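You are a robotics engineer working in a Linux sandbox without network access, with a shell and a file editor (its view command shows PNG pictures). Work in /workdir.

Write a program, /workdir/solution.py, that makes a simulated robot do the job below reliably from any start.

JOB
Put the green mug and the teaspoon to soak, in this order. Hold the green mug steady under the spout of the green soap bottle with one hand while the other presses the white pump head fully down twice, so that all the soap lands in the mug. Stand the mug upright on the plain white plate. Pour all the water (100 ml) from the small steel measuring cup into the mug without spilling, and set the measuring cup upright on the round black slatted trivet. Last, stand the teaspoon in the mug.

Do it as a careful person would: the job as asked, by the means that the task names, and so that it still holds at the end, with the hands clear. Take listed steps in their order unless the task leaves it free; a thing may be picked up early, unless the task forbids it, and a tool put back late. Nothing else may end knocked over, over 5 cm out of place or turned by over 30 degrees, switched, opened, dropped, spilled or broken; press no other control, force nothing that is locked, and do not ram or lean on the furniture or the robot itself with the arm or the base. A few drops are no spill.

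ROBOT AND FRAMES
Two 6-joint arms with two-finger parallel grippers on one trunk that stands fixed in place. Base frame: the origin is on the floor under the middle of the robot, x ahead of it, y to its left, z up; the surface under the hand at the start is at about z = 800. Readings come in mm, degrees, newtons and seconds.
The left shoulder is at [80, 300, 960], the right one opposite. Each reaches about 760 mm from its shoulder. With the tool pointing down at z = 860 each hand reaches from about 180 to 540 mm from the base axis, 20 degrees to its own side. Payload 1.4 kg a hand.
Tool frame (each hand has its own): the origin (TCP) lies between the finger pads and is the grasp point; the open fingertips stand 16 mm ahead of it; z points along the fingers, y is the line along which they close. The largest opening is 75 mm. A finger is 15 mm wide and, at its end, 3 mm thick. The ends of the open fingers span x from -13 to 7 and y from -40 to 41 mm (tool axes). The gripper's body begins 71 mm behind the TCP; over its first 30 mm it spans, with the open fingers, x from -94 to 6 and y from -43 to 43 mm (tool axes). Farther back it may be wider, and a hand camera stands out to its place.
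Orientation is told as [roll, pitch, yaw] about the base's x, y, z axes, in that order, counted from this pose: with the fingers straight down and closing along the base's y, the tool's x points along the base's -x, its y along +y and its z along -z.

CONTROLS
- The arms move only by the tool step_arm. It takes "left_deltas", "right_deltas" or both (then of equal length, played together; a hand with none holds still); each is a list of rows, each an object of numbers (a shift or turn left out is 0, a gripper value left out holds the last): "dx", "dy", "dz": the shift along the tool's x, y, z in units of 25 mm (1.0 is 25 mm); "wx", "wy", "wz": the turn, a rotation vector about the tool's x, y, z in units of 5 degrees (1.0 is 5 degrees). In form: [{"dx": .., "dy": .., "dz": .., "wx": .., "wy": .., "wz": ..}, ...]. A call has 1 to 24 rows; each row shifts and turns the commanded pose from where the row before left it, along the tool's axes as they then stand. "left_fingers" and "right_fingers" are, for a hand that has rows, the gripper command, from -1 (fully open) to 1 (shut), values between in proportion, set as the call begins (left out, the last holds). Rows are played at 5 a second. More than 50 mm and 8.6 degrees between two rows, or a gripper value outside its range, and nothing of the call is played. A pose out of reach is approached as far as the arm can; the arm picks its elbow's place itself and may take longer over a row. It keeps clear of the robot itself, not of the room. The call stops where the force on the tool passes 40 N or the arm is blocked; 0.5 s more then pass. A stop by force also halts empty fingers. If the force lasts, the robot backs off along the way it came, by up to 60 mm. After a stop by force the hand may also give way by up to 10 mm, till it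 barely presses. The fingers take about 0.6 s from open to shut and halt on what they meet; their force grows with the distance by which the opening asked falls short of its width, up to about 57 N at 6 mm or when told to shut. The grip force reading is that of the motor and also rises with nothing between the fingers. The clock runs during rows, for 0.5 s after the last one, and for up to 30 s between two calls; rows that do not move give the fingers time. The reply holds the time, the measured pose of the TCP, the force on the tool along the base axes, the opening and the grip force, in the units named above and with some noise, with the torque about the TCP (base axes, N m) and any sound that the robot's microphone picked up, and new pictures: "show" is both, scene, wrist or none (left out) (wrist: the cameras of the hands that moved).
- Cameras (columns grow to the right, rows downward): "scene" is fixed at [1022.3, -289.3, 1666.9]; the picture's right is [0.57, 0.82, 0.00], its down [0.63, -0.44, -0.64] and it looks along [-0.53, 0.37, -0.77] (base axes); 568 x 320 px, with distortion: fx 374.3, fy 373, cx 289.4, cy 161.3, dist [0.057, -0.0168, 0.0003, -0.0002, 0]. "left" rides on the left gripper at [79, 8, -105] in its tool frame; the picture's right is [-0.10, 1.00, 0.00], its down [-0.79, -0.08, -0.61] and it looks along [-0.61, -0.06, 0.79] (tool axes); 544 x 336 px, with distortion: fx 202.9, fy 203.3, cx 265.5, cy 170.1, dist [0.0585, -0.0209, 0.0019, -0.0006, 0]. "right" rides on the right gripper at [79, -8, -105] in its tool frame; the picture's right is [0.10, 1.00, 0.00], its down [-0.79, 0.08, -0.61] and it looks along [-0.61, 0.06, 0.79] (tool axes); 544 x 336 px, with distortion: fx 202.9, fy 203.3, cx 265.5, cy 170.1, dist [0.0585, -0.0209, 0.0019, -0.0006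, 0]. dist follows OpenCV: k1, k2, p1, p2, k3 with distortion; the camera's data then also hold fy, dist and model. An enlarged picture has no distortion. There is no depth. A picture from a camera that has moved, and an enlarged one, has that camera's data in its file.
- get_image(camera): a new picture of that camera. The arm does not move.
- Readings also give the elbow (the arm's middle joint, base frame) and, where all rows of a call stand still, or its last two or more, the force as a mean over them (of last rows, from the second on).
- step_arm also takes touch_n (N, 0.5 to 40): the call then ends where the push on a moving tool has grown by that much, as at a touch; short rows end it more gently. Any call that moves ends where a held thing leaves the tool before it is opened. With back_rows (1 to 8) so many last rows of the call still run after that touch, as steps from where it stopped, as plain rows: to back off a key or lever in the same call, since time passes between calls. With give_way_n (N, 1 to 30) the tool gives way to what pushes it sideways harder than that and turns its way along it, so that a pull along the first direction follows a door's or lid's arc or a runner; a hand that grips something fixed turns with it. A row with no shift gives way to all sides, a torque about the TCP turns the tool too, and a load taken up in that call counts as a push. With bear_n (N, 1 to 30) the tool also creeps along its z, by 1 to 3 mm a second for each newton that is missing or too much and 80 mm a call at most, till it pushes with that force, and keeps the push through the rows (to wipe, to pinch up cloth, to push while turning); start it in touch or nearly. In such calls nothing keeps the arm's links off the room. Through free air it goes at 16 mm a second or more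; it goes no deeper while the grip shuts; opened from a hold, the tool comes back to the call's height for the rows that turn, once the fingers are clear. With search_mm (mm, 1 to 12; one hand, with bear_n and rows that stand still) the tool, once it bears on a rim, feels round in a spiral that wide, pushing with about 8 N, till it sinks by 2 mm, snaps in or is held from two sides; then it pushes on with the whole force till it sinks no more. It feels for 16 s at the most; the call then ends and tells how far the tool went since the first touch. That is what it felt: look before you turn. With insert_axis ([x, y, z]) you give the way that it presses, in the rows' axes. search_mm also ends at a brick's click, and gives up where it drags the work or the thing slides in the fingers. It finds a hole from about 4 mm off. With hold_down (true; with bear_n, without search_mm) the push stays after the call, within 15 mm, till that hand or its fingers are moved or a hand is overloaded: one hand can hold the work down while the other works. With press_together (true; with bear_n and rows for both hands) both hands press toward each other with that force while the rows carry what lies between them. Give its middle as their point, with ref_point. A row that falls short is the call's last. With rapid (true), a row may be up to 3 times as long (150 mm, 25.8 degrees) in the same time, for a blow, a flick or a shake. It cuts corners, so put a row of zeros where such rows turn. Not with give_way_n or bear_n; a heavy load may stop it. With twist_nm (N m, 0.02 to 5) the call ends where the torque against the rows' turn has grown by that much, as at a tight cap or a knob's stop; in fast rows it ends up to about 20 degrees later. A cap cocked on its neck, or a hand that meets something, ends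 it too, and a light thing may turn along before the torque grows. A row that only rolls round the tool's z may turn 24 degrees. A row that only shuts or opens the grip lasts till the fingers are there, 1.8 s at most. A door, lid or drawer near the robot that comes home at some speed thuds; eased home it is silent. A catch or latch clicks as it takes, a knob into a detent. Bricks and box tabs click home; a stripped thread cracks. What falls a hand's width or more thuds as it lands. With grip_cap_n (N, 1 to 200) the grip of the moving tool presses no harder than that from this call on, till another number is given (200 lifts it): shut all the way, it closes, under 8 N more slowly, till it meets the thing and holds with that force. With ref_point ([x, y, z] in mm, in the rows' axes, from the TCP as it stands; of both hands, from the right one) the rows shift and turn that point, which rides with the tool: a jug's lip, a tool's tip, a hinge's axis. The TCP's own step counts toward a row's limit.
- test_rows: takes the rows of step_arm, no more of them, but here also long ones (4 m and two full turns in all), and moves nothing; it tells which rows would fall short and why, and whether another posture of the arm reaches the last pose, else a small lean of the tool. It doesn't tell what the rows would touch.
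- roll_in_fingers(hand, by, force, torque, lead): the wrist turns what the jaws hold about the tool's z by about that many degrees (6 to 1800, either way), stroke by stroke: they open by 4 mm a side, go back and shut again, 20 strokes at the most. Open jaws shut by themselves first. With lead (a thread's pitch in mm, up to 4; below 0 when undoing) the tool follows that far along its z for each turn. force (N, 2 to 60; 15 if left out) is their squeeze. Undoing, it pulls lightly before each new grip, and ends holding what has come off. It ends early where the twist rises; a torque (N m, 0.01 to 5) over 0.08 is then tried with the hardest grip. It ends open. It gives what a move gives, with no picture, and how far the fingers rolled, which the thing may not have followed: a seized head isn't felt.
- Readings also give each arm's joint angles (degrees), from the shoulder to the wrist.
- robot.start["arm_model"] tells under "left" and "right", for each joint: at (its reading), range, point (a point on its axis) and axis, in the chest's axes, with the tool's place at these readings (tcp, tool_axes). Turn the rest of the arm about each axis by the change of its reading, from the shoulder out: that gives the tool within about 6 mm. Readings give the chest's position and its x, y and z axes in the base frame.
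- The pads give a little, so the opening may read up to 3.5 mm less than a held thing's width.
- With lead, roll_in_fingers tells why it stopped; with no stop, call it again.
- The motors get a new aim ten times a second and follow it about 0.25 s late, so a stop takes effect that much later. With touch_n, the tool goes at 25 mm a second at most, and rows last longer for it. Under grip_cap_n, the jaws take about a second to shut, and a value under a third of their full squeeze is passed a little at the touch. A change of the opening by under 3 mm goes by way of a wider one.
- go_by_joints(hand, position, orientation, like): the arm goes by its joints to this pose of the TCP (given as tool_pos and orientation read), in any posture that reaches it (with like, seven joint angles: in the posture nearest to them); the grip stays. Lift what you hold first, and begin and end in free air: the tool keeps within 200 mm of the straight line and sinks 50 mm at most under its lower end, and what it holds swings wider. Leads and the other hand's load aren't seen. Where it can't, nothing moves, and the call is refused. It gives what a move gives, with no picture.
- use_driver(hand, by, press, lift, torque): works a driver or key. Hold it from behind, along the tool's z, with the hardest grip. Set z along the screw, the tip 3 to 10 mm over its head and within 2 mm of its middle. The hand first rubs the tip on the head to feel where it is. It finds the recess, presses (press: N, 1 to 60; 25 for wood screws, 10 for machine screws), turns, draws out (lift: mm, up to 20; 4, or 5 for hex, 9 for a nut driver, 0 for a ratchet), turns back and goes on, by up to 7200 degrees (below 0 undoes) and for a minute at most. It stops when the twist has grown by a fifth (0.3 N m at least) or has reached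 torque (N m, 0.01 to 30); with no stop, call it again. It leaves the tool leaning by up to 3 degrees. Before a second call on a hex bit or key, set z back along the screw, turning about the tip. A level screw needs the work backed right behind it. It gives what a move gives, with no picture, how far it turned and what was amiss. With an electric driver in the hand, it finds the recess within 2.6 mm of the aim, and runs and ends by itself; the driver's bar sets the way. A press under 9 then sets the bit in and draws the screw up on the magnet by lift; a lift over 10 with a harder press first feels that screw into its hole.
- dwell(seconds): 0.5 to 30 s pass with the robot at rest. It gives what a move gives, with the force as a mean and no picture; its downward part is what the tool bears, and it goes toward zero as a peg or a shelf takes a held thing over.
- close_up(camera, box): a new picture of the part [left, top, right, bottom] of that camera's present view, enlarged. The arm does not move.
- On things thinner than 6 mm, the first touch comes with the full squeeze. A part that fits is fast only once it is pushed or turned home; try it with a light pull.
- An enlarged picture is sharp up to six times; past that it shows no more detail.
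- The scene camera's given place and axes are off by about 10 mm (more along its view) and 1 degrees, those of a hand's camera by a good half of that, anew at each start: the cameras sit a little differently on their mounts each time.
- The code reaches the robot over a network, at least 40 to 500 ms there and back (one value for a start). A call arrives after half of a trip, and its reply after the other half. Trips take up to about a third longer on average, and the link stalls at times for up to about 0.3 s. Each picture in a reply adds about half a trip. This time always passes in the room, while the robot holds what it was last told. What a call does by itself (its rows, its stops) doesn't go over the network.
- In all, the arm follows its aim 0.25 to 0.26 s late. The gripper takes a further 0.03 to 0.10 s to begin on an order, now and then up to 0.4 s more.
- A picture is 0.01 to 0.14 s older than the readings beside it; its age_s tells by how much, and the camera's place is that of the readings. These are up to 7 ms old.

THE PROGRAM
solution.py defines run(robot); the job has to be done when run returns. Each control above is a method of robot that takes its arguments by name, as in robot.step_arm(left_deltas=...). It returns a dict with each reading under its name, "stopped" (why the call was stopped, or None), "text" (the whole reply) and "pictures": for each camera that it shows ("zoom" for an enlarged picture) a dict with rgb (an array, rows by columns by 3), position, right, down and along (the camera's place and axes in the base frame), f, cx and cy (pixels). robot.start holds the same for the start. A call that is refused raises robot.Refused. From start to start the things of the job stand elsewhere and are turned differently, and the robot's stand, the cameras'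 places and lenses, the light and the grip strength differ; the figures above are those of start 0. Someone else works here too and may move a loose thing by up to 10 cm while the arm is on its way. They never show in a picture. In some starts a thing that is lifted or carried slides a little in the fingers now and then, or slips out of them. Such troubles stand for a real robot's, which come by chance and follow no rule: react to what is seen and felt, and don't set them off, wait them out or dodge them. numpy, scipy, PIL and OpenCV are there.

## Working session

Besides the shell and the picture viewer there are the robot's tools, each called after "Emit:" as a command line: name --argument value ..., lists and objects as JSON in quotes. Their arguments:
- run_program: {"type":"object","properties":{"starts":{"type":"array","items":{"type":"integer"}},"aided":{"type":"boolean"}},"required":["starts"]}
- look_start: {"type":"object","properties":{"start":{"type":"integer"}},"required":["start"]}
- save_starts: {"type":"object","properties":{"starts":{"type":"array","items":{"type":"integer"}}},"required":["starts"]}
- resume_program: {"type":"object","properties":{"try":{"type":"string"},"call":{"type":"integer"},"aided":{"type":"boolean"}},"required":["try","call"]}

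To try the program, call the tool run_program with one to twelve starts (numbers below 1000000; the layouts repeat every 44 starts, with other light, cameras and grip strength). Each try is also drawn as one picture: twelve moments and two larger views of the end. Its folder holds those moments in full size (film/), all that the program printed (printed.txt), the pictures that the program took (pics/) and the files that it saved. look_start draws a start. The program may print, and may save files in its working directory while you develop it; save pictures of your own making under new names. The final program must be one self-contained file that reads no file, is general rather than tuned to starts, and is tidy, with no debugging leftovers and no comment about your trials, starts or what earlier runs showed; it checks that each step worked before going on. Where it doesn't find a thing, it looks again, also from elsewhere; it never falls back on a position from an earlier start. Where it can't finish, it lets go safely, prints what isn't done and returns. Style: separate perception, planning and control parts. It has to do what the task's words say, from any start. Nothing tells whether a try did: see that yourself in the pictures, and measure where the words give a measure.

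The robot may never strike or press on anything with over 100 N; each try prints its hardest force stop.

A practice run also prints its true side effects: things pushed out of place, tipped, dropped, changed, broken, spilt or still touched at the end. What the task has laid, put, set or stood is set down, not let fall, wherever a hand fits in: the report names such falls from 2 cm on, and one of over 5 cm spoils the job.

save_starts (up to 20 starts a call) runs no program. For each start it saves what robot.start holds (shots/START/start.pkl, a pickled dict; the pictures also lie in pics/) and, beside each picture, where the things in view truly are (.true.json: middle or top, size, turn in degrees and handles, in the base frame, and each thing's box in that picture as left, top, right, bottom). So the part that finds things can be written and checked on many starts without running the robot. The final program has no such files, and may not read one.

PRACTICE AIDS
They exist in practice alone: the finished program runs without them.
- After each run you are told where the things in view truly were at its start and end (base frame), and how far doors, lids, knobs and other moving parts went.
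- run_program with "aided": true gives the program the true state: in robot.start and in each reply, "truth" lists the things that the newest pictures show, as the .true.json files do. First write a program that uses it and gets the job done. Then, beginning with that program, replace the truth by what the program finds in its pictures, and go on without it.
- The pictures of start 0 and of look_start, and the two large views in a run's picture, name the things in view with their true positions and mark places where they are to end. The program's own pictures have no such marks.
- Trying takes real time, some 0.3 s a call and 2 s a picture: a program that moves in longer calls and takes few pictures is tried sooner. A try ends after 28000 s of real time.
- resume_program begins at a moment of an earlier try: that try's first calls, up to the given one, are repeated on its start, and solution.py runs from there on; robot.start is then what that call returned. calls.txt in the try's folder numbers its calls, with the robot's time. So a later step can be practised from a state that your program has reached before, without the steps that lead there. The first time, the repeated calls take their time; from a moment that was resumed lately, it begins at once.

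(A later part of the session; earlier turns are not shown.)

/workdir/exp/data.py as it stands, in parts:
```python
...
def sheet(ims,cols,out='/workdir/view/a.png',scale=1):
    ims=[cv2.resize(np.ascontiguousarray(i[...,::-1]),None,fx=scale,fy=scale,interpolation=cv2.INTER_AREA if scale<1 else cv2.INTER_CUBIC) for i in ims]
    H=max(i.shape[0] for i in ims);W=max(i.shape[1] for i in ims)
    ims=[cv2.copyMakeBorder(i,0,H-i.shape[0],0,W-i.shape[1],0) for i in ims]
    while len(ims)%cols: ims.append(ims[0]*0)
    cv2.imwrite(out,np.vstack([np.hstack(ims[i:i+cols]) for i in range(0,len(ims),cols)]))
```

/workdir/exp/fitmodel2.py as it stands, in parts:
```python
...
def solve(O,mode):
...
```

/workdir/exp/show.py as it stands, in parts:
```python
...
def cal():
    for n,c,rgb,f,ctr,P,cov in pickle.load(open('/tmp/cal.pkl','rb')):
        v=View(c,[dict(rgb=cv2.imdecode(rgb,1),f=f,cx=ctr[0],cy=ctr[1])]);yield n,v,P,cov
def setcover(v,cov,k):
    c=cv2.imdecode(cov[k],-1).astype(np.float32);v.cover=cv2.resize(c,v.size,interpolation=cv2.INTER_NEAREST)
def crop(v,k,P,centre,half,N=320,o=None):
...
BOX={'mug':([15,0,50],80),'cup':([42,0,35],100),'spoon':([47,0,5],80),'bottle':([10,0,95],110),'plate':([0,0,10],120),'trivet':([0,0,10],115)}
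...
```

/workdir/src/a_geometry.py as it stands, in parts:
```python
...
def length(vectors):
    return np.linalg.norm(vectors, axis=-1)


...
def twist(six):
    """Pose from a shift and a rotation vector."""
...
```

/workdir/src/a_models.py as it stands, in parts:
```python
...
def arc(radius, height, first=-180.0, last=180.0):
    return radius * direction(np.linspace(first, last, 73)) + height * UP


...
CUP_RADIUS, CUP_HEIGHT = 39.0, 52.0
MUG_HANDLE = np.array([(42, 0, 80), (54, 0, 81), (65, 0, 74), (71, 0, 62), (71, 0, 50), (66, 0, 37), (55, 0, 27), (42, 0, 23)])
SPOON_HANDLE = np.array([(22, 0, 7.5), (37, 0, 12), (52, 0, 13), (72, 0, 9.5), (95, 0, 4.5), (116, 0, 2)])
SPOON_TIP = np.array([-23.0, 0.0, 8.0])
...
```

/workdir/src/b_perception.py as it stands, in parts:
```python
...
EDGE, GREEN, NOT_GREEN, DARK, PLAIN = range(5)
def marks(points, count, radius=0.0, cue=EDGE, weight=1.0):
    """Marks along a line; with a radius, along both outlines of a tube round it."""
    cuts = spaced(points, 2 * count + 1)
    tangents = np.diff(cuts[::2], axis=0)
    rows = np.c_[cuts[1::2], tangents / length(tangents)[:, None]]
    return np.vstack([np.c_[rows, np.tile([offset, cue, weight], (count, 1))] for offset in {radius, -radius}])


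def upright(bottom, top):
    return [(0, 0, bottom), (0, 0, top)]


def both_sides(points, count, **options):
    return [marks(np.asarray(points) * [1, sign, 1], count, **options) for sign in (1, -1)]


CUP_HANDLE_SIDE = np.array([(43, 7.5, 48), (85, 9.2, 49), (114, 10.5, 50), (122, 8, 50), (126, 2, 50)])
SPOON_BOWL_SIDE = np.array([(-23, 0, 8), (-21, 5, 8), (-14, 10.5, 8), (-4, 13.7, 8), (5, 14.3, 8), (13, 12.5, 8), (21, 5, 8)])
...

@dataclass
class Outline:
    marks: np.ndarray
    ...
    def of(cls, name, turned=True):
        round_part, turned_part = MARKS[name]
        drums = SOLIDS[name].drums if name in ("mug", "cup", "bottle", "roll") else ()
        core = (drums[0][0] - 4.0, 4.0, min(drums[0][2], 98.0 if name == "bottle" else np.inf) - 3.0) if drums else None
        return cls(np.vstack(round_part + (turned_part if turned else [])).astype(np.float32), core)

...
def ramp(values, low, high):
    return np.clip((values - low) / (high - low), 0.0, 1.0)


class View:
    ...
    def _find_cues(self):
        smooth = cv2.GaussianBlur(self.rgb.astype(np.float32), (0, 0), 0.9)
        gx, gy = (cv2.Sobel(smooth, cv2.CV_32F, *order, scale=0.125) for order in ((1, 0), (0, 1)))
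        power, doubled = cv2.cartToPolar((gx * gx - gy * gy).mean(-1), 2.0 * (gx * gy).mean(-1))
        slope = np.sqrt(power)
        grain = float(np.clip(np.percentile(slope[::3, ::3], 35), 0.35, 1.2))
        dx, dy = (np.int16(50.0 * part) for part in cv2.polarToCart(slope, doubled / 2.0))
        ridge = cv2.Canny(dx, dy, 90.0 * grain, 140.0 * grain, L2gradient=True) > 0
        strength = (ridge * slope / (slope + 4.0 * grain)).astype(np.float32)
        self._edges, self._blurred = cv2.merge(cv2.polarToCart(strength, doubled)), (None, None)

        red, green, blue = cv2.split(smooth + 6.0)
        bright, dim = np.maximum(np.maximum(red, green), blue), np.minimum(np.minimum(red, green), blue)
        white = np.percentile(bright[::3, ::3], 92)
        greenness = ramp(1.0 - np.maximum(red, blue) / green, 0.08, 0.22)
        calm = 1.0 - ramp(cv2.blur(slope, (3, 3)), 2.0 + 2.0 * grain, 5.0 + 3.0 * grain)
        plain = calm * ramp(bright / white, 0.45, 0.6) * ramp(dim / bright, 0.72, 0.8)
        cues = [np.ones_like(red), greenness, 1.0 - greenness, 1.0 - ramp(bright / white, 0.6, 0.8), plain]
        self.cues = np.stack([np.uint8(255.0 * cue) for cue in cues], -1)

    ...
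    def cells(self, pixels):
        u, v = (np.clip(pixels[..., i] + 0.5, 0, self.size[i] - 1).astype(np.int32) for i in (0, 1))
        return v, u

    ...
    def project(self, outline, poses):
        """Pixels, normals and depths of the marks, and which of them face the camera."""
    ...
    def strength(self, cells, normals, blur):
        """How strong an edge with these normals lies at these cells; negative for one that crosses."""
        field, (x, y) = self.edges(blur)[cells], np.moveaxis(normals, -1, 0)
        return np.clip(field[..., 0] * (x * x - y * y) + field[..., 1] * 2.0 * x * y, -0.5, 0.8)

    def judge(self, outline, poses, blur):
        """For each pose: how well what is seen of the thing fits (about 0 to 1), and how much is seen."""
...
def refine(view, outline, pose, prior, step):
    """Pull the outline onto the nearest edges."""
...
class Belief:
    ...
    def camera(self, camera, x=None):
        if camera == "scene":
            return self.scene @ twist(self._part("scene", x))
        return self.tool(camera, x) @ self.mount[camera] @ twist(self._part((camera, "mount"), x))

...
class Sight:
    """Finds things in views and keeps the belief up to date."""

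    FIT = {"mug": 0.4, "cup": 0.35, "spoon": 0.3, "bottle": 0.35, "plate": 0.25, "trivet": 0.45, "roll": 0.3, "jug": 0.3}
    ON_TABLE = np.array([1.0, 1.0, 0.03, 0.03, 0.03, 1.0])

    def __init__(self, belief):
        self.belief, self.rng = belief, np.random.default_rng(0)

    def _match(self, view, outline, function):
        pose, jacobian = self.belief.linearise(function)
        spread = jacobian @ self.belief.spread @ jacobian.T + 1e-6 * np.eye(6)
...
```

View /workdir/view/a.png

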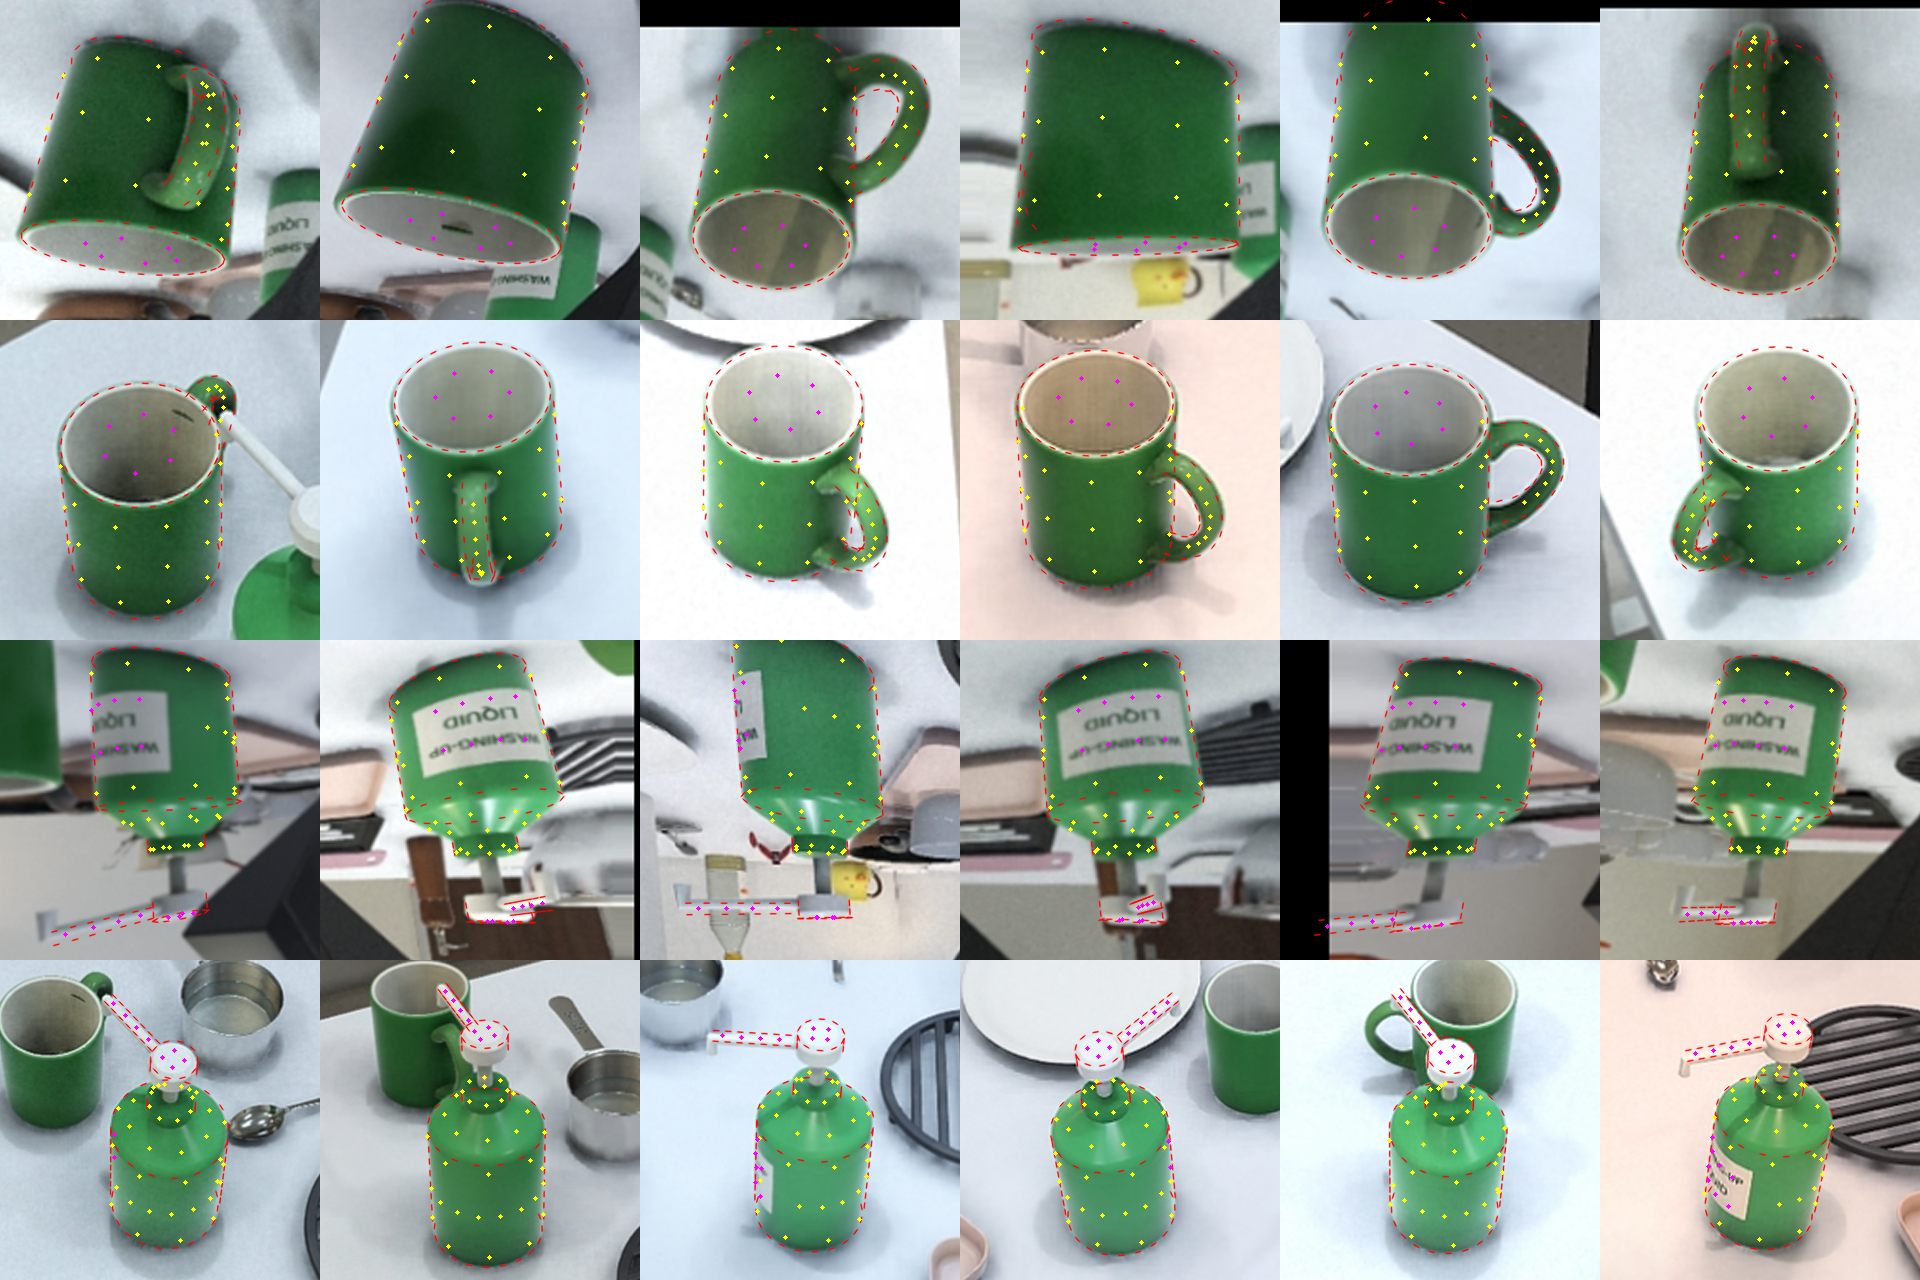

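```bash
cd /workdir/exp && cat > stats.py <<'E'
from show import *
np.set_printoptions(precision=1,suppress=True,linewidth=220)
names=sys.argv[1:];D={k:[] for k in names}
for n,v,P,cov in cal():
    for k in names:
        if k not in P: continue
        setcover(v,cov,k);o=Outline.of(k);fit,sh=v.judge(o,P[k][None],1.5)
        if sh[0]<.5: continue
        S=np.diag(np.square([.7,.7,.7,.2,.2,.7]));m=refine(v,o,P[k],np.linalg.inv(S),np.zeros(6));Q=(P[k]@twist(m.step))[None]
        px,nr,dp,fc=[a[0] for a in v.project(o,Q)];seen=fc&(v.cover[v.cells(px)]>dp)&(dp>20);off=np.arange(-6,6.1,.25)
        pull=np.maximum(v.strength(v.cells(px[:,None]+off[:,None]*nr[:,None]),nr[:,None],.7),0)**2*np.exp(-.5*(off/np.clip(2*v.f/dp,1.3,3)[:,None])**2);t=pull.sum(1)+1e-9
        J=[];rad=o.marks[:,:3]*[1,1,0];rad/=length(rad)[:,None]+1e-9
        for d in (np.c_[rad,0*rad,0*t],np.array([0,0,1,0,0,0,0]),np.c_[0*rad,0*rad,np.sign(o.marks[:,6])],np.c_[0*t,np.sign(o.marks[:,1]),0*t,0*rad,0*t]):
            mk=o.marks.astype(float);mk[:,:7]+=.1*d;J.append(((v.project(Outline(mk,o.core),Q)[0][0]-px)*nr).sum(-1)/.1)
        val=np.where(o.marks[:,7]==0,v.strength(v.cells(px),nr,1.5)/.8,v.cues[v.cells(px)+(o.marks[:,7].astype(int),)]/255)
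        D[k].append((seen,pull@off/t,t/(t+.6),np.stack(J,-1),val,m.fit,v.camera=='scene'))
for k in names:
    seen,r,w,J,val,fit,sc=[np.array(x) for x in zip(*D[k])];print(k,len(fit),'fit scene',np.percentile(fit[sc],[0,50])*100,'wrist',np.percentile(fit[~sc],[3,10,50])*100);i=0
    for pi,part in enumerate(MARKS[k][0]+MARKS[k][1]):
        idx=np.arange(i,i+len(part));i+=len(part);s='  %d %s cue%d val %.2f'%(pi,part[0,[0,1,2,6]].round(),part[0,7],val[:,idx][seen[:,idx]].mean())
        if part[0,7]==0:
            curved=pi>=len(MARKS[k][0]) and len(part)>=10;m=len(part)//2 if part[0,6] else len(part)
            groups=[idx[np.isin(np.arange(len(part))%m,g)] for g in np.array_split(np.arange(m),min(m,5) if curved else 1)]
            for g in groups:
                W=(seen*w)[:,g].ravel();Jg=J[:,g].reshape(-1,4)[:,[0,1,2,3] if curved else [0,1,2]];s+=' '+str(np.linalg.solve(Jg.T*W@Jg+.5*np.eye(Jg.shape[1]),Jg.T*W@r[:,g].ravel()))
        print(s)
E
python3 stats.py mug bottle cup spoon plate trivet roll jug; python3 show.py cup spoon
```

```text
mug 125 fit scene [19.5 55.6] wrist [31.2 38.9 52.5]
  0 [-38.  -4.  95.   0.] cue0 val 0.85 [-0.5 -0.4  0. ]
  1 [-38.  -6.   1.   0.] cue0 val 0.76 [-0.8  0.6  0. ]
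  2 [  0.   0.  14. -39.] cue0 val 0.76 [ 0.  -0.  -0.7]
  3 [-37. -12.  15.   0.] cue1 val 0.50
  4 [-37. -12.  45.   0.] cue1 val 0.59
  5 [-37. -12.  78.   0.] cue1 val 0.68
  6 [-16.  -9.  95.   0.] cue2 val 0.99
  7 [47.  0. 80. -6.] cue0 val 0.65 [0.2 1.  0.4 0. ] [0.9 0.2 0.1 0. ] [ 0.2  2.5 -0.2  0. ] [-1.1 -0.8 -0.1  0. ] [-2.7 -3.3  0.2  0. ]
  8 [58.  0. 79.  0.] cue1 val 0.81
bottle 118 fit scene [34.7 44.6] wrist [32.4 38.8 49. ]
  0 [ 0.  0. 14. 40.] cue0 val 0.77 [ 0.  -0.  -0.8]
  1 [-38.  -6.   1.   0.] cue0 val 0.87 [-0.6 -0.1  0. ]
  2 [-39.  -8.  98.   0.] cue0 val 0.44 [-0.5  1.2  0. ]
  3 [  0.   0. 123.  16.] cue0 val 0.55 [ 0.   0.  -0.5]
  4 [-14.  -5. 176.   0.] cue0 val 0.50 [ 0.1 -0.5  0. ]
  5 [  0.   0. 165. -15.] cue0 val 0.18 [ 0.  -0.   0.3]
  6 [-37. -15.  12.   0.] cue1 val 0.44
  7 [-37. -15.  90.   0.] cue1 val 0.80
  8 [-26. -11. 109.   0.] cue1 val 0.93
  9 [-14.  -6. 128.   0.] cue1 val 0.84
  10 [ -5.  -5. 176.   0.] cue2 val 1.00
  11 [ 21.   0. 169.   4.] cue0 val 0.73 [-0.  -0.5 -0.4  0. ] [ 0.  -0.6 -0.4  0. ] [ 0.  -0.7 -0.5  0. ] [-0.  -0.6 -0.7  0. ] [-0.  -0.  -0.9  0. ]
  12 [ 26.   0. 169.   0.] cue2 val 1.00
  13 [ 35. -20.  35.   0.] cue2 val 1.00
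  14 [ 35. -20.  65.   0.] cue2 val 0.99
  15 [ 6. 39. 50.  0.] cue1 val 0.50
cup 112 fit scene [52.3 76.5] wrist [38.8 60.5 74.5]
  0 [-38.  -4.  52.   0.] cue0 val 0.88 [ 0.3 -0.1  0. ]
  1 [  0.   0.  15. -37.] cue0 val 0.32 [ 0.  -0.  -0.2]
  2 [-35.  -7.   1.   0.] cue0 val 0.41 [ 0.4 -0.6  0. ]
  3 [-17. -10.  52.   0.] cue2 val 0.98
  4 [-59. -19.   0.   0.] cue4 val 0.79
  5 [47.  8. 48.  0.] cue0 val 0.74 [ 0.2  1.4  0.  -0.2] [-0.   1.2  0.  -0.6] [-0.   0.7  0.  -0.8] [-0.1  0.2  0.  -0.7] [-0.3  0.3  0.  -0.3]
  6 [47. -8. 48.  0.] cue0 val 0.74 [ 0.2  1.4  0.  -0.1] [-0.   1.1  0.  -0.6] [-0.   0.7  0.  -0.9] [-0.   0.2  0.  -0.7] [-0.5  0.2  0.  -0.3]
spoon 126 fit scene [43.3 61.8] wrist [-3.7 14.7 36. ]
  0 [-5. -4.  6.  0.] cue3 val 0.90
  1 [-37. -15.   0.   0.] cue4 val 0.71
  2 [-22.   2.   8.   0.] cue0 val 0.59 [0.  1.  0.  0.4] [0.1 0.4 0.  0.3] [0.3 0.5 0.  0.3] [0.3 0.4 0.  0.2] [0.5 0.7 0.  0.9]
  3 [-22.  -2.   8.   0.] cue0 val 0.68 [0.1 1.1 0.  0.6] [0.2 0.5 0.  0.3] [0.4 0.  0.  0.3] [0.2 0.1 0.  0.3] [0.6 0.7 0.  0.8]
  4 [26.  0.  9.  2.] cue0 val 0.62 [-0.7  1.   0.   0. ] [-0.   0.5 -0.5  0. ] [-0.  -0.2 -0.8  0. ] [-0.  -0.3 -0.9  0. ] [-0.  -0.3 -0.8  0. ]
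  5 [76.  0.  9.  4.] cue0 val 0.84 [-0.2 -1.  -0.8  0. ] [-0.2 -0.8 -0.7  0. ] [-0.1 -0.5 -0.4  0. ] [-0.  -0.1 -0.3  0. ] [ 0.1  0.5 -0.2  0. ]
  6 [117.   0.   2.   0.] cue0 val 0.11 [0.2 0.8 0. ]
  7 [-35.  14.   0.   0.] cue4 val 0.66
  8 [-35. -14.   0.   0.] cue4 val 0.53
plate 105 fit scene [47.4 91.9] wrist [15.3 27.2 55.1]
  0 [-99.  -6.  19.   0.] cue0 val 0.66 [0.4 0.2 0. ]
  1 [-82. -22.  16.   0.] cue4 val 0.89
  2 [-35. -20.   6.   0.] cue4 val 0.98
trivet 130 fit scene [85.7 93.5] wrist [45.3 52.8 65.8]
  0 [-90.  -6.  16.   0.] cue0 val 0.89 [ 0.3 -0.   0. ]
  1 [-84. -11.  18.   0.] cue3 val 0.98
  2 [-104.  -28.   16.    0.] cue4 val 0.44
roll 61 fit scene [-20.6  78.8] wrist [-24.7 -17.3  17. ]
  0 [-55.  -7. 230.   0.] cue0 val 0.61 [-0.4 -0.2  0. ]
  1 [-19.  -5. 230.   0.] cue0 val 0.64 [ 0.2 -0.5  0. ]
  2 [ 0.  0. 21. 56.] cue0 val 0.77 [ 0.   0.  -0.5]
  3 [-55. -11.   0.   0.] cue0 val 0.76 [-0.3  0.   0. ]
  4 [ -8.  -8. 230.   0.] cue3 val 0.55
  5 [-36. -15. 230.   0.] cue4 val 0.61
  6 [-52. -21. 110.   0.] cue4 val 0.59
jug 108 fit scene [ 5.5 16.2] wrist [ 5.6 20.9 37.2]
  0 [-60.  -7. 145.   0.] cue0 val 0.27 [0.  0.1 0. ]
  1 [  0.   0.  18. -52.] cue0 val 0.41 [ 0. -0.  0.]
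  2 [ 0.  0. 78. 57.] cue0 val 0.44 [ 0.  -0.  -0.5]
  3 [-49.  -8.   1.   0.] cue0 val 0.37 [ 0.4 -0.6  0. ]
  4 [-26. -15. 100.   0.] cue2 val 0.99
```

View /workdir/view/a.png

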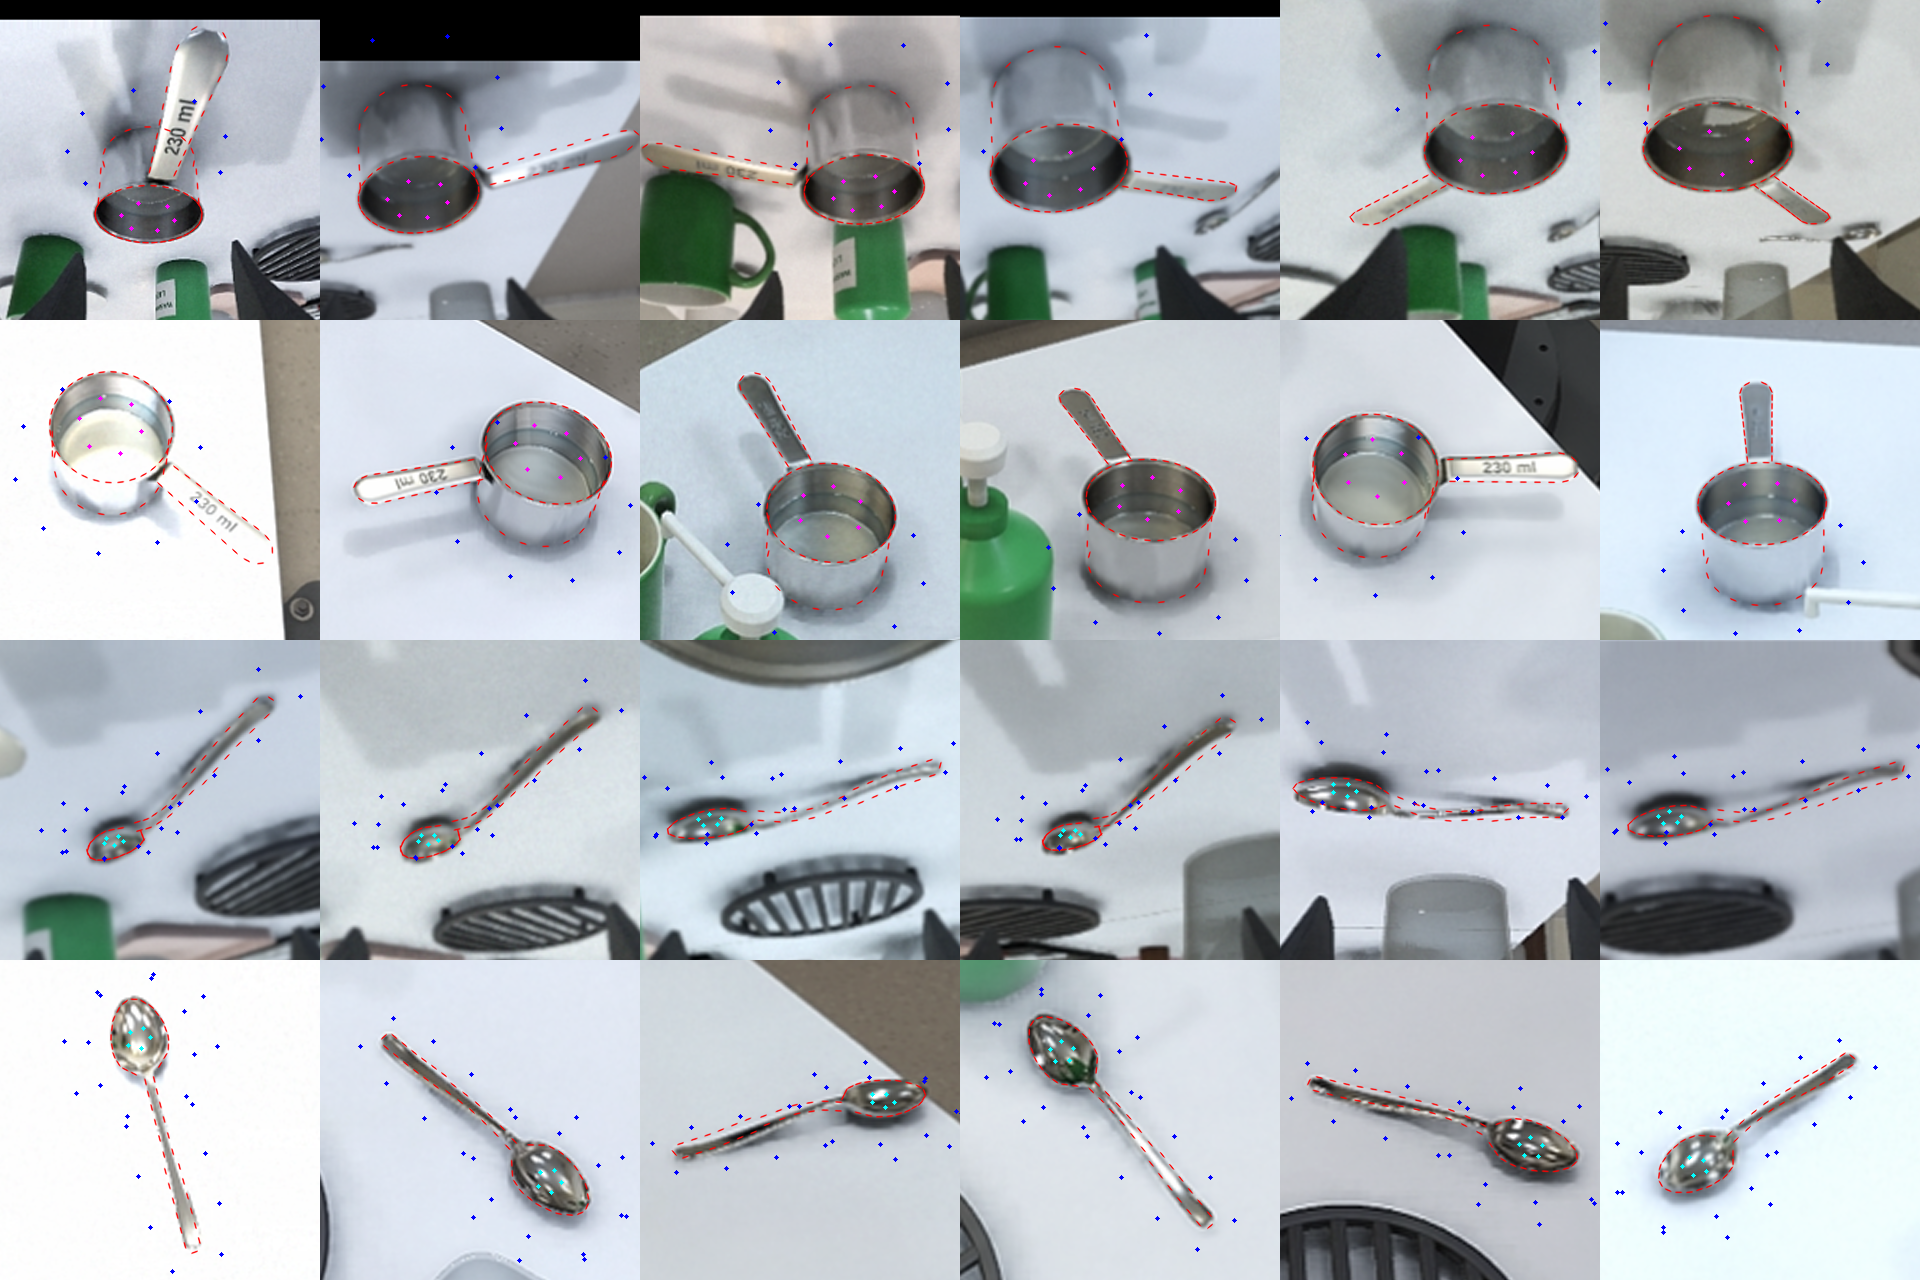

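```bash
cd /workdir && python3 - <<'E'
s=open('src/a_models.py').read()
s=s.replace("[(42, 0, 80), (54, 0, 81), (65, 0, 74), (71, 0, 62), (71, 0, 50), (66, 0, 37), (55, 0, 27), (42, 0, 23)]","[(42, 0, 80), (54, 0, 82), (65, 0, 76), (71, 0, 65), (71, 0, 52), (65, 0, 37), (54, 0, 25), (42, 0, 18)]")
s=s.replace("[(22, 0, 7.5), (37, 0, 12), (52, 0, 13), (72, 0, 9.5), (95, 0, 4.5), (116, 0, 2)]","[(22, 0, 9), (37, 0, 12.5), (52, 0, 12), (72, 0, 7.5), (95, 0, 3.2), (116, 0, 2.8)]")
open('src/a_models.py','w').write(s)
s=open('src/b_perception.py').read()
a=s.index('CUP_HANDLE_SIDE =');b=s.index('@dataclass\nclass Outline')
s=s[:a]+'''CUP_HANDLE_SIDE = np.array([(43, 7.3, 49.4), (85, 8.5, 49.8), (114, 9.8, 50.2), (122, 7.6, 50.3), (125.5, 2, 50.3)])
SPOON_BOWL_SIDE = np.array([(-23, 0, 9), (-21, 5.4, 9), (-14, 11, 8.5), (-4, 14, 8.4), (5, 14.6, 8.3), (13, 13, 8.4), (21.5, 6, 8.7)])

# For each thing: the marks that look alike from every side, and those that tell how it is turned.
MARKS = {
    "mug": ([marks(arc(37.4, 94.6), 28), marks(arc(37, 1.7), 20, weight=0.7), marks(upright(8, 90), 7, 38.4),
             *[marks(arc(35.5, z), 12, cue=GREEN) for z in (20, 47, 75)], marks(arc(18, 95), 6, cue=NOT_GREEN, weight=2)],
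            [marks(MUG_HANDLE, 10, 5.7), marks(MUG_HANDLE[1:-1], 8, cue=GREEN, weight=1.5)]),
    "cup": ([marks(arc(38.8, 52), 32), marks(upright(8, 48), 3, 36.8, weight=0.4), marks(arc(36.4, 0.5), 16, weight=0.3),
             marks(arc(20, 52), 6, cue=NOT_GREEN), marks(upright(15, 35), 3, 55, PLAIN, 0.4)],
            both_sides(CUP_HANDLE_SIDE, 10)),
    "spoon": ([marks(arc(6, 8), 5, cue=DARK, weight=0.5), marks(arc(42, 0), 8, cue=PLAIN, weight=0.5)],
              [*both_sides(SPOON_BOWL_SIDE, 10), marks(SPOON_HANDLE[:4], 6, 1.7), marks(SPOON_HANDLE[3:], 6, 2.9),
               marks(SPOON_HANDLE[1:], 5, 17, PLAIN, 0.5), marks([(130, -9, 3), (130, 9, 3)], 2, cue=PLAIN)]),
    "bottle": ([marks(upright(8, 96), 8, 39.3), marks(arc(38.4, 1), 20, weight=0.7), marks(arc(39.4, 99), 16, weight=0.3),
                marks(upright(120, 131), 2, 15.5), marks(arc(15, 175.5), 10, weight=0.5),
                *[marks(arc(r, z), 8, cue=GREEN) for r, z in ((36.5, 17), (36.5, 90), (24, 109), (10, 124))],
                marks(arc(7, 176), 4, cue=NOT_GREEN)],
               [marks([(17, 0, 168.3), (72, 0, 168.3)], 7, 3.0, weight=0.8), marks([(20, 0, 168), (70, 0, 168)], 4, cue=NOT_GREEN),
                *[marks(arc(40, z, -50, 50), 5, weight=0.7) for z in (30, 78)],
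                *both_sides([(24.6, 31.5, 33), (24.6, 31.5, 75)], 3, weight=0.7),
                *[marks(arc(39, z, -42, 42), 5, cue=NOT_GREEN) for z in (40, 68)], marks(arc(36.5, 54, 70, 290), 12, cue=GREEN)]),
    "plate": ([marks(arc(99.4, 19.2), 48), marks(arc(80, 15), 12, cue=PLAIN), marks(arc(40, 6), 6, cue=PLAIN)], []),
    "trivet": ([marks(arc(90.3, 16), 48), marks(arc(85, 18), 24, cue=DARK), marks(arc(25, 17), 8, cue=NOT_GREEN)], []),
    "roll": ([marks(arc(55.6, 230), 24), marks(arc(20, 229.5), 12), marks(upright(10, 225), 10, 55.5), marks(arc(55.7, 0), 16),
              marks(upright(40, 150), 5, 25, PLAIN)], []),
    "jug": ([marks(arc(60, 145), 28), marks(upright(10, 70), 4, 52), marks(upright(70, 135), 4, 56.5),
             marks(arc(50, 1), 20), marks(arc(30, 100), 6, cue=NOT_GREEN)], []),
}


'''+s[b:]
s=s.replace('ramp(bright / white, 0.45, 0.6) * ramp(dim / bright, 0.72, 0.8)','ramp(bright / white, 0.33, 0.48) * ramp(dim / bright, 0.7, 0.78)')
s=s.replace('''("mug", "cup", "bottle", "roll")''','''("mug", "cup", "bottle")''')
s=s.replace('''FIT = {"mug": 0.4, "cup": 0.35, "spoon": 0.3, "bottle": 0.35, "plate": 0.25, "trivet": 0.45, "roll": 0.3, "jug": 0.3}''','''FIT = {"mug": 0.45, "cup": 0.42, "spoon": 0.38, "bottle": 0.42, "plate": 0.3, "trivet": 0.55, "roll": 0.5, "jug": 0.6}''')
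open('src/b_perception.py','w').write(s)
E
cd exp; python3 calib.py | grep -v '\[' ; python3 stats.py mug bottle cup spoon | cut -c1-170
```

```text
0 tmcpbs tmcps tmcps tmpbs tmcpbs tmpbs tmcb tcb  mcpB tmcpbS tmcpbs tmcpb tmcbs mcpb cbs
1 tmcps tcs tmcps tcs tmcPs tmp tmcps ts t Tmcps tmCS tCs tcS TmcpS tp ts
2 tmcpbs tmcps tmcps tmcPb tmcPb tmpb tcPbs tmcbs tb tMcPs tmcps tmcpbs mcpbs tmcpbs tmpb tb
5 tmcpbs tmcbs tmcpbs tmcbs tmcPS tmpbs tmcPbs tms tb tmcpbs tmcbs tcs tmcbs tmbs pb tB
6 tmcpbs tmcpbs tmpbs mpb tmpbs tmpbs tcbs tbs t mpbs tmpbs tmpbS tmcpb tmcbs tmcpbS tcbs
15 tmcpbs tmcpbs tmcpbs tmpb tmpb tmcpbs tmcs ts t mcpbs mpbs tMbs tmcb tmcbs tmpS tbs
16 tcs tcs tcs tcs tcs ts tcs ts t TcS tCs tcs tCs tCs ts t
23 tmcpbs tmcpbs tmpb Mpb tmpb tmcpb tcbs ts  tmpbs tmcpb tpbS mcbS mcbs tmcpbS cbs
26 tmcpbs tmcpbs tmpbs tmpb tmpbs tmpbs tmcbs tbs  mcpbs mpbs tmcpbs tmcpbs tmcbs mpb tbs
28 tmcpbs tMcpbs tMcps mcpb tmcPbs mpb tmcs tmPbs b tMcPs tmcpbs tmcbs mcpbs tmcpbs pb tb
31 tmcpbs tmcpbs tmpbs mpb tmpb tmpbs tmcs tbs  mpbs tmpbs tpbS tmc tmcbs tmcpb tbs
42 tmcpbs tMcps tMcps tmcpb tmcPbs tmcpb tmcb tmcs pb tmcPs tmcpbs tmcbs tmcpbs tmcpb pb b
mug 125 fit scene [64.7 74.8] wrist [40.5 53.5 69.2]
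  0 [-37.  -4.  95.   0.] cue0 val 0.88 [-0.3 -0.2  0. ]
  1 [-37.  -6.   2.   0.] cue0 val 0.84 [-0.3  0.3  0. ]
  2 [  0.   0.  14. -38.] cue0 val 0.80 [ 0.  -0.  -0.4]
  3 [-34.  -9.  20.   0.] cue1 val 0.77
  4 [-34.  -9.  47.   0.] cue1 val 0.84
  5 [-34.  -9.  75.   0.] cue1 val 0.92
  6 [-16.  -9.  95.   0.] cue2 val 0.99
  7 [47.  0. 81. -6.] cue0 val 0.69 [-0.3  0.6  0.3  0. ] [ 0.6 -0.9 -0.1  0. ] [ 0.4  1.  -0.3  0. ] [-0.5 -0.7 -0.3  0. ] [-0.2 -0.5  0.   0. ]
  8 [58.  0. 80.  0.] cue1 val 0.83
bottle 117 fit scene [50.6 60.5] wrist [56.4 58.2 68.1]
  0 [  0.   0.  14. -39.] cue0 val 0.81 [ 0.   0.  -0.4]
  1 [-38.  -6.   1.   0.] cue0 val 0.89 [-0.3 -0.3  0. ]
  2 [-39.  -8.  99.   0.] cue0 val 0.48 [-0.3  0.9  0. ]
  3 [  0.   0. 123. -16.] cue0 val 0.58 [ 0.   0.  -0.1]
  4 [-14.  -5. 176.   0.] cue0 val 0.51 [ 0.1 -0.5  0. ]
  5 [-34. -14.  17.   0.] cue1 val 0.72
  6 [-34. -14.  90.   0.] cue1 val 0.99
  7 [-22.  -9. 109.   0.] cue1 val 0.96
  8 [ -9.  -4. 124.   0.] cue1 val 0.96
  9 [ -5.  -5. 176.   0.] cue2 val 1.00
  10 [ 21.   0. 168.   3.] cue0 val 0.77 [ 0.  -0.4 -0.2  0. ] [ 0.  -0.4 -0.2  0. ] [-0.  -0.6 -0.3  0. ] [-0.  -0.5 -0.5  0. ] [-0.   0.1 -0.8  0. ]
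  11 [ 26.   0. 168.   0.] cue2 val 1.00
  12 [ 31. -26.  30.   0.] cue0 val 0.68 [-0.5 -0.5  0. ]
  13 [ 31. -26.  78.   0.] cue0 val 0.78 [-0.5  1.6  0. ]
  14 [25. 32. 40.  0.] cue0 val 0.83 [ 0.1 -0.   0. ]
  15 [ 25. -32.  40.   0.] cue0 val 0.86 [0.1 0.  0. ]
  16 [ 32. -22.  40.   0.] cue2 val 1.00
  17 [ 32. -22.  68.   0.] cue2 val 0.99
  18 [ 7. 36. 54.  0.] cue1 val 0.85
cup 113 fit scene [62.6 80.5] wrist [16.4 59.4 78.4]
  0 [-39.  -4.  52.   0.] cue0 val 0.87 [ 0.1 -0.1  0. ]
  1 [  0.   0.  15. -37.] cue0 val 0.32 [ 0.   0.  -0.1]
  2 [-36.  -7.   0.   0.] cue0 val 0.43 [ 0.7 -0.4  0. ]
  3 [-17. -10.  52.   0.] cue2 val 0.98
  4 [  0.   0.  18. -55.] cue4 val 0.87
  5 [47.  7. 49.  0.] cue0 val 0.76 [ 0.1  0.9  0.  -0.1] [ 0.   0.7  0.  -0.4] [-0.   0.5  0.  -0.4] [-0.   0.2  0.  -0.3] [-0.6  0.3  0.   0.2]
  6 [47. -7. 49.  0.] cue0 val 0.76 [0.2 0.8 0.  0.1] [ 0.   0.8  0.  -0.4] [ 0.   0.4  0.  -0.5] [-0.   0.2  0.  -0.3] [-0.5  0.2  0.   0.2]
spoon 130 fit scene [61.9 72.7] wrist [ 5.7 40.1 58.6]
  0 [-5. -4.  8.  0.] cue3 val 0.89
  1 [-39. -16.   0.   0.] cue4 val 0.73
  2 [-22.   3.   9.   0.] cue0 val 0.63 [0.1 0.7 0.  0. ] [-0.1  0.3  0.   0.3] [0.2 0.2 0.  0.2] [0.2 0.2 0.  0.1] [0.2 0.5 0.  0.8]
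  3 [-22.  -3.   9.   0.] cue0 val 0.73 [0.1 0.6 0.  0.3] [-0.1  0.2  0.   0.4] [ 0.3 -0.3  0.   0.2] [ 0.1 -0.2  0.   0.1] [0.1 0.4 0.  0.7]
  4 [26.  0. 10.  2.] cue0 val 0.67 [-0.7  1.2 -0.3  0. ] [ 0.   0.5 -0.4  0. ] [ 0.   0.  -0.5  0. ] [ 0.   0.2 -0.5  0. ] [ 0.1  0.4 -0.4  0. ]
  5 [76.  0.  7.  3.] cue0 val 0.86 [-0.1 -0.5 -0.3  0. ] [-0.1 -0.3 -0.2  0. ] [-0.  -0.2 -0.   0. ] [-0.  -0.3 -0.   0. ] [-0.  -0.   0.1  0. ]
  6 [45.  0. 12. 17.] cue4 val 0.90
  7 [130.  -4.   3.   0.] cue4 val 0.91
```

```bash
cd /workdir/exp && cat > worst.py <<'E'
from show import *
names=sys.argv[1:];R={k:[] for k in names}
for n,v,P,cov in cal():
    if n in(1,16): continue
    for k in names:
        if k not in P: continue
        setcover(v,cov,k);o=Outline.of(k);fit,sh=v.judge(o,P[k][None],1.5)
        if sh[0]>.4:
            im=crop(v,k,P[k],*BOX[k],N=240)[1];cv2.putText(im,'%d %s %.2f %.2f'%(n,v.camera[0],fit[0],sh[0]),(3,14),0,.5,(255,0,0),1);R[k].append((fit[0],im))
sheet([x[1] for k in names for x in sorted(R[k],key=lambda x:x[0])[:8]],8)
E
python3 worst.py mug cup spoon plate
```

```text
(no output)
```

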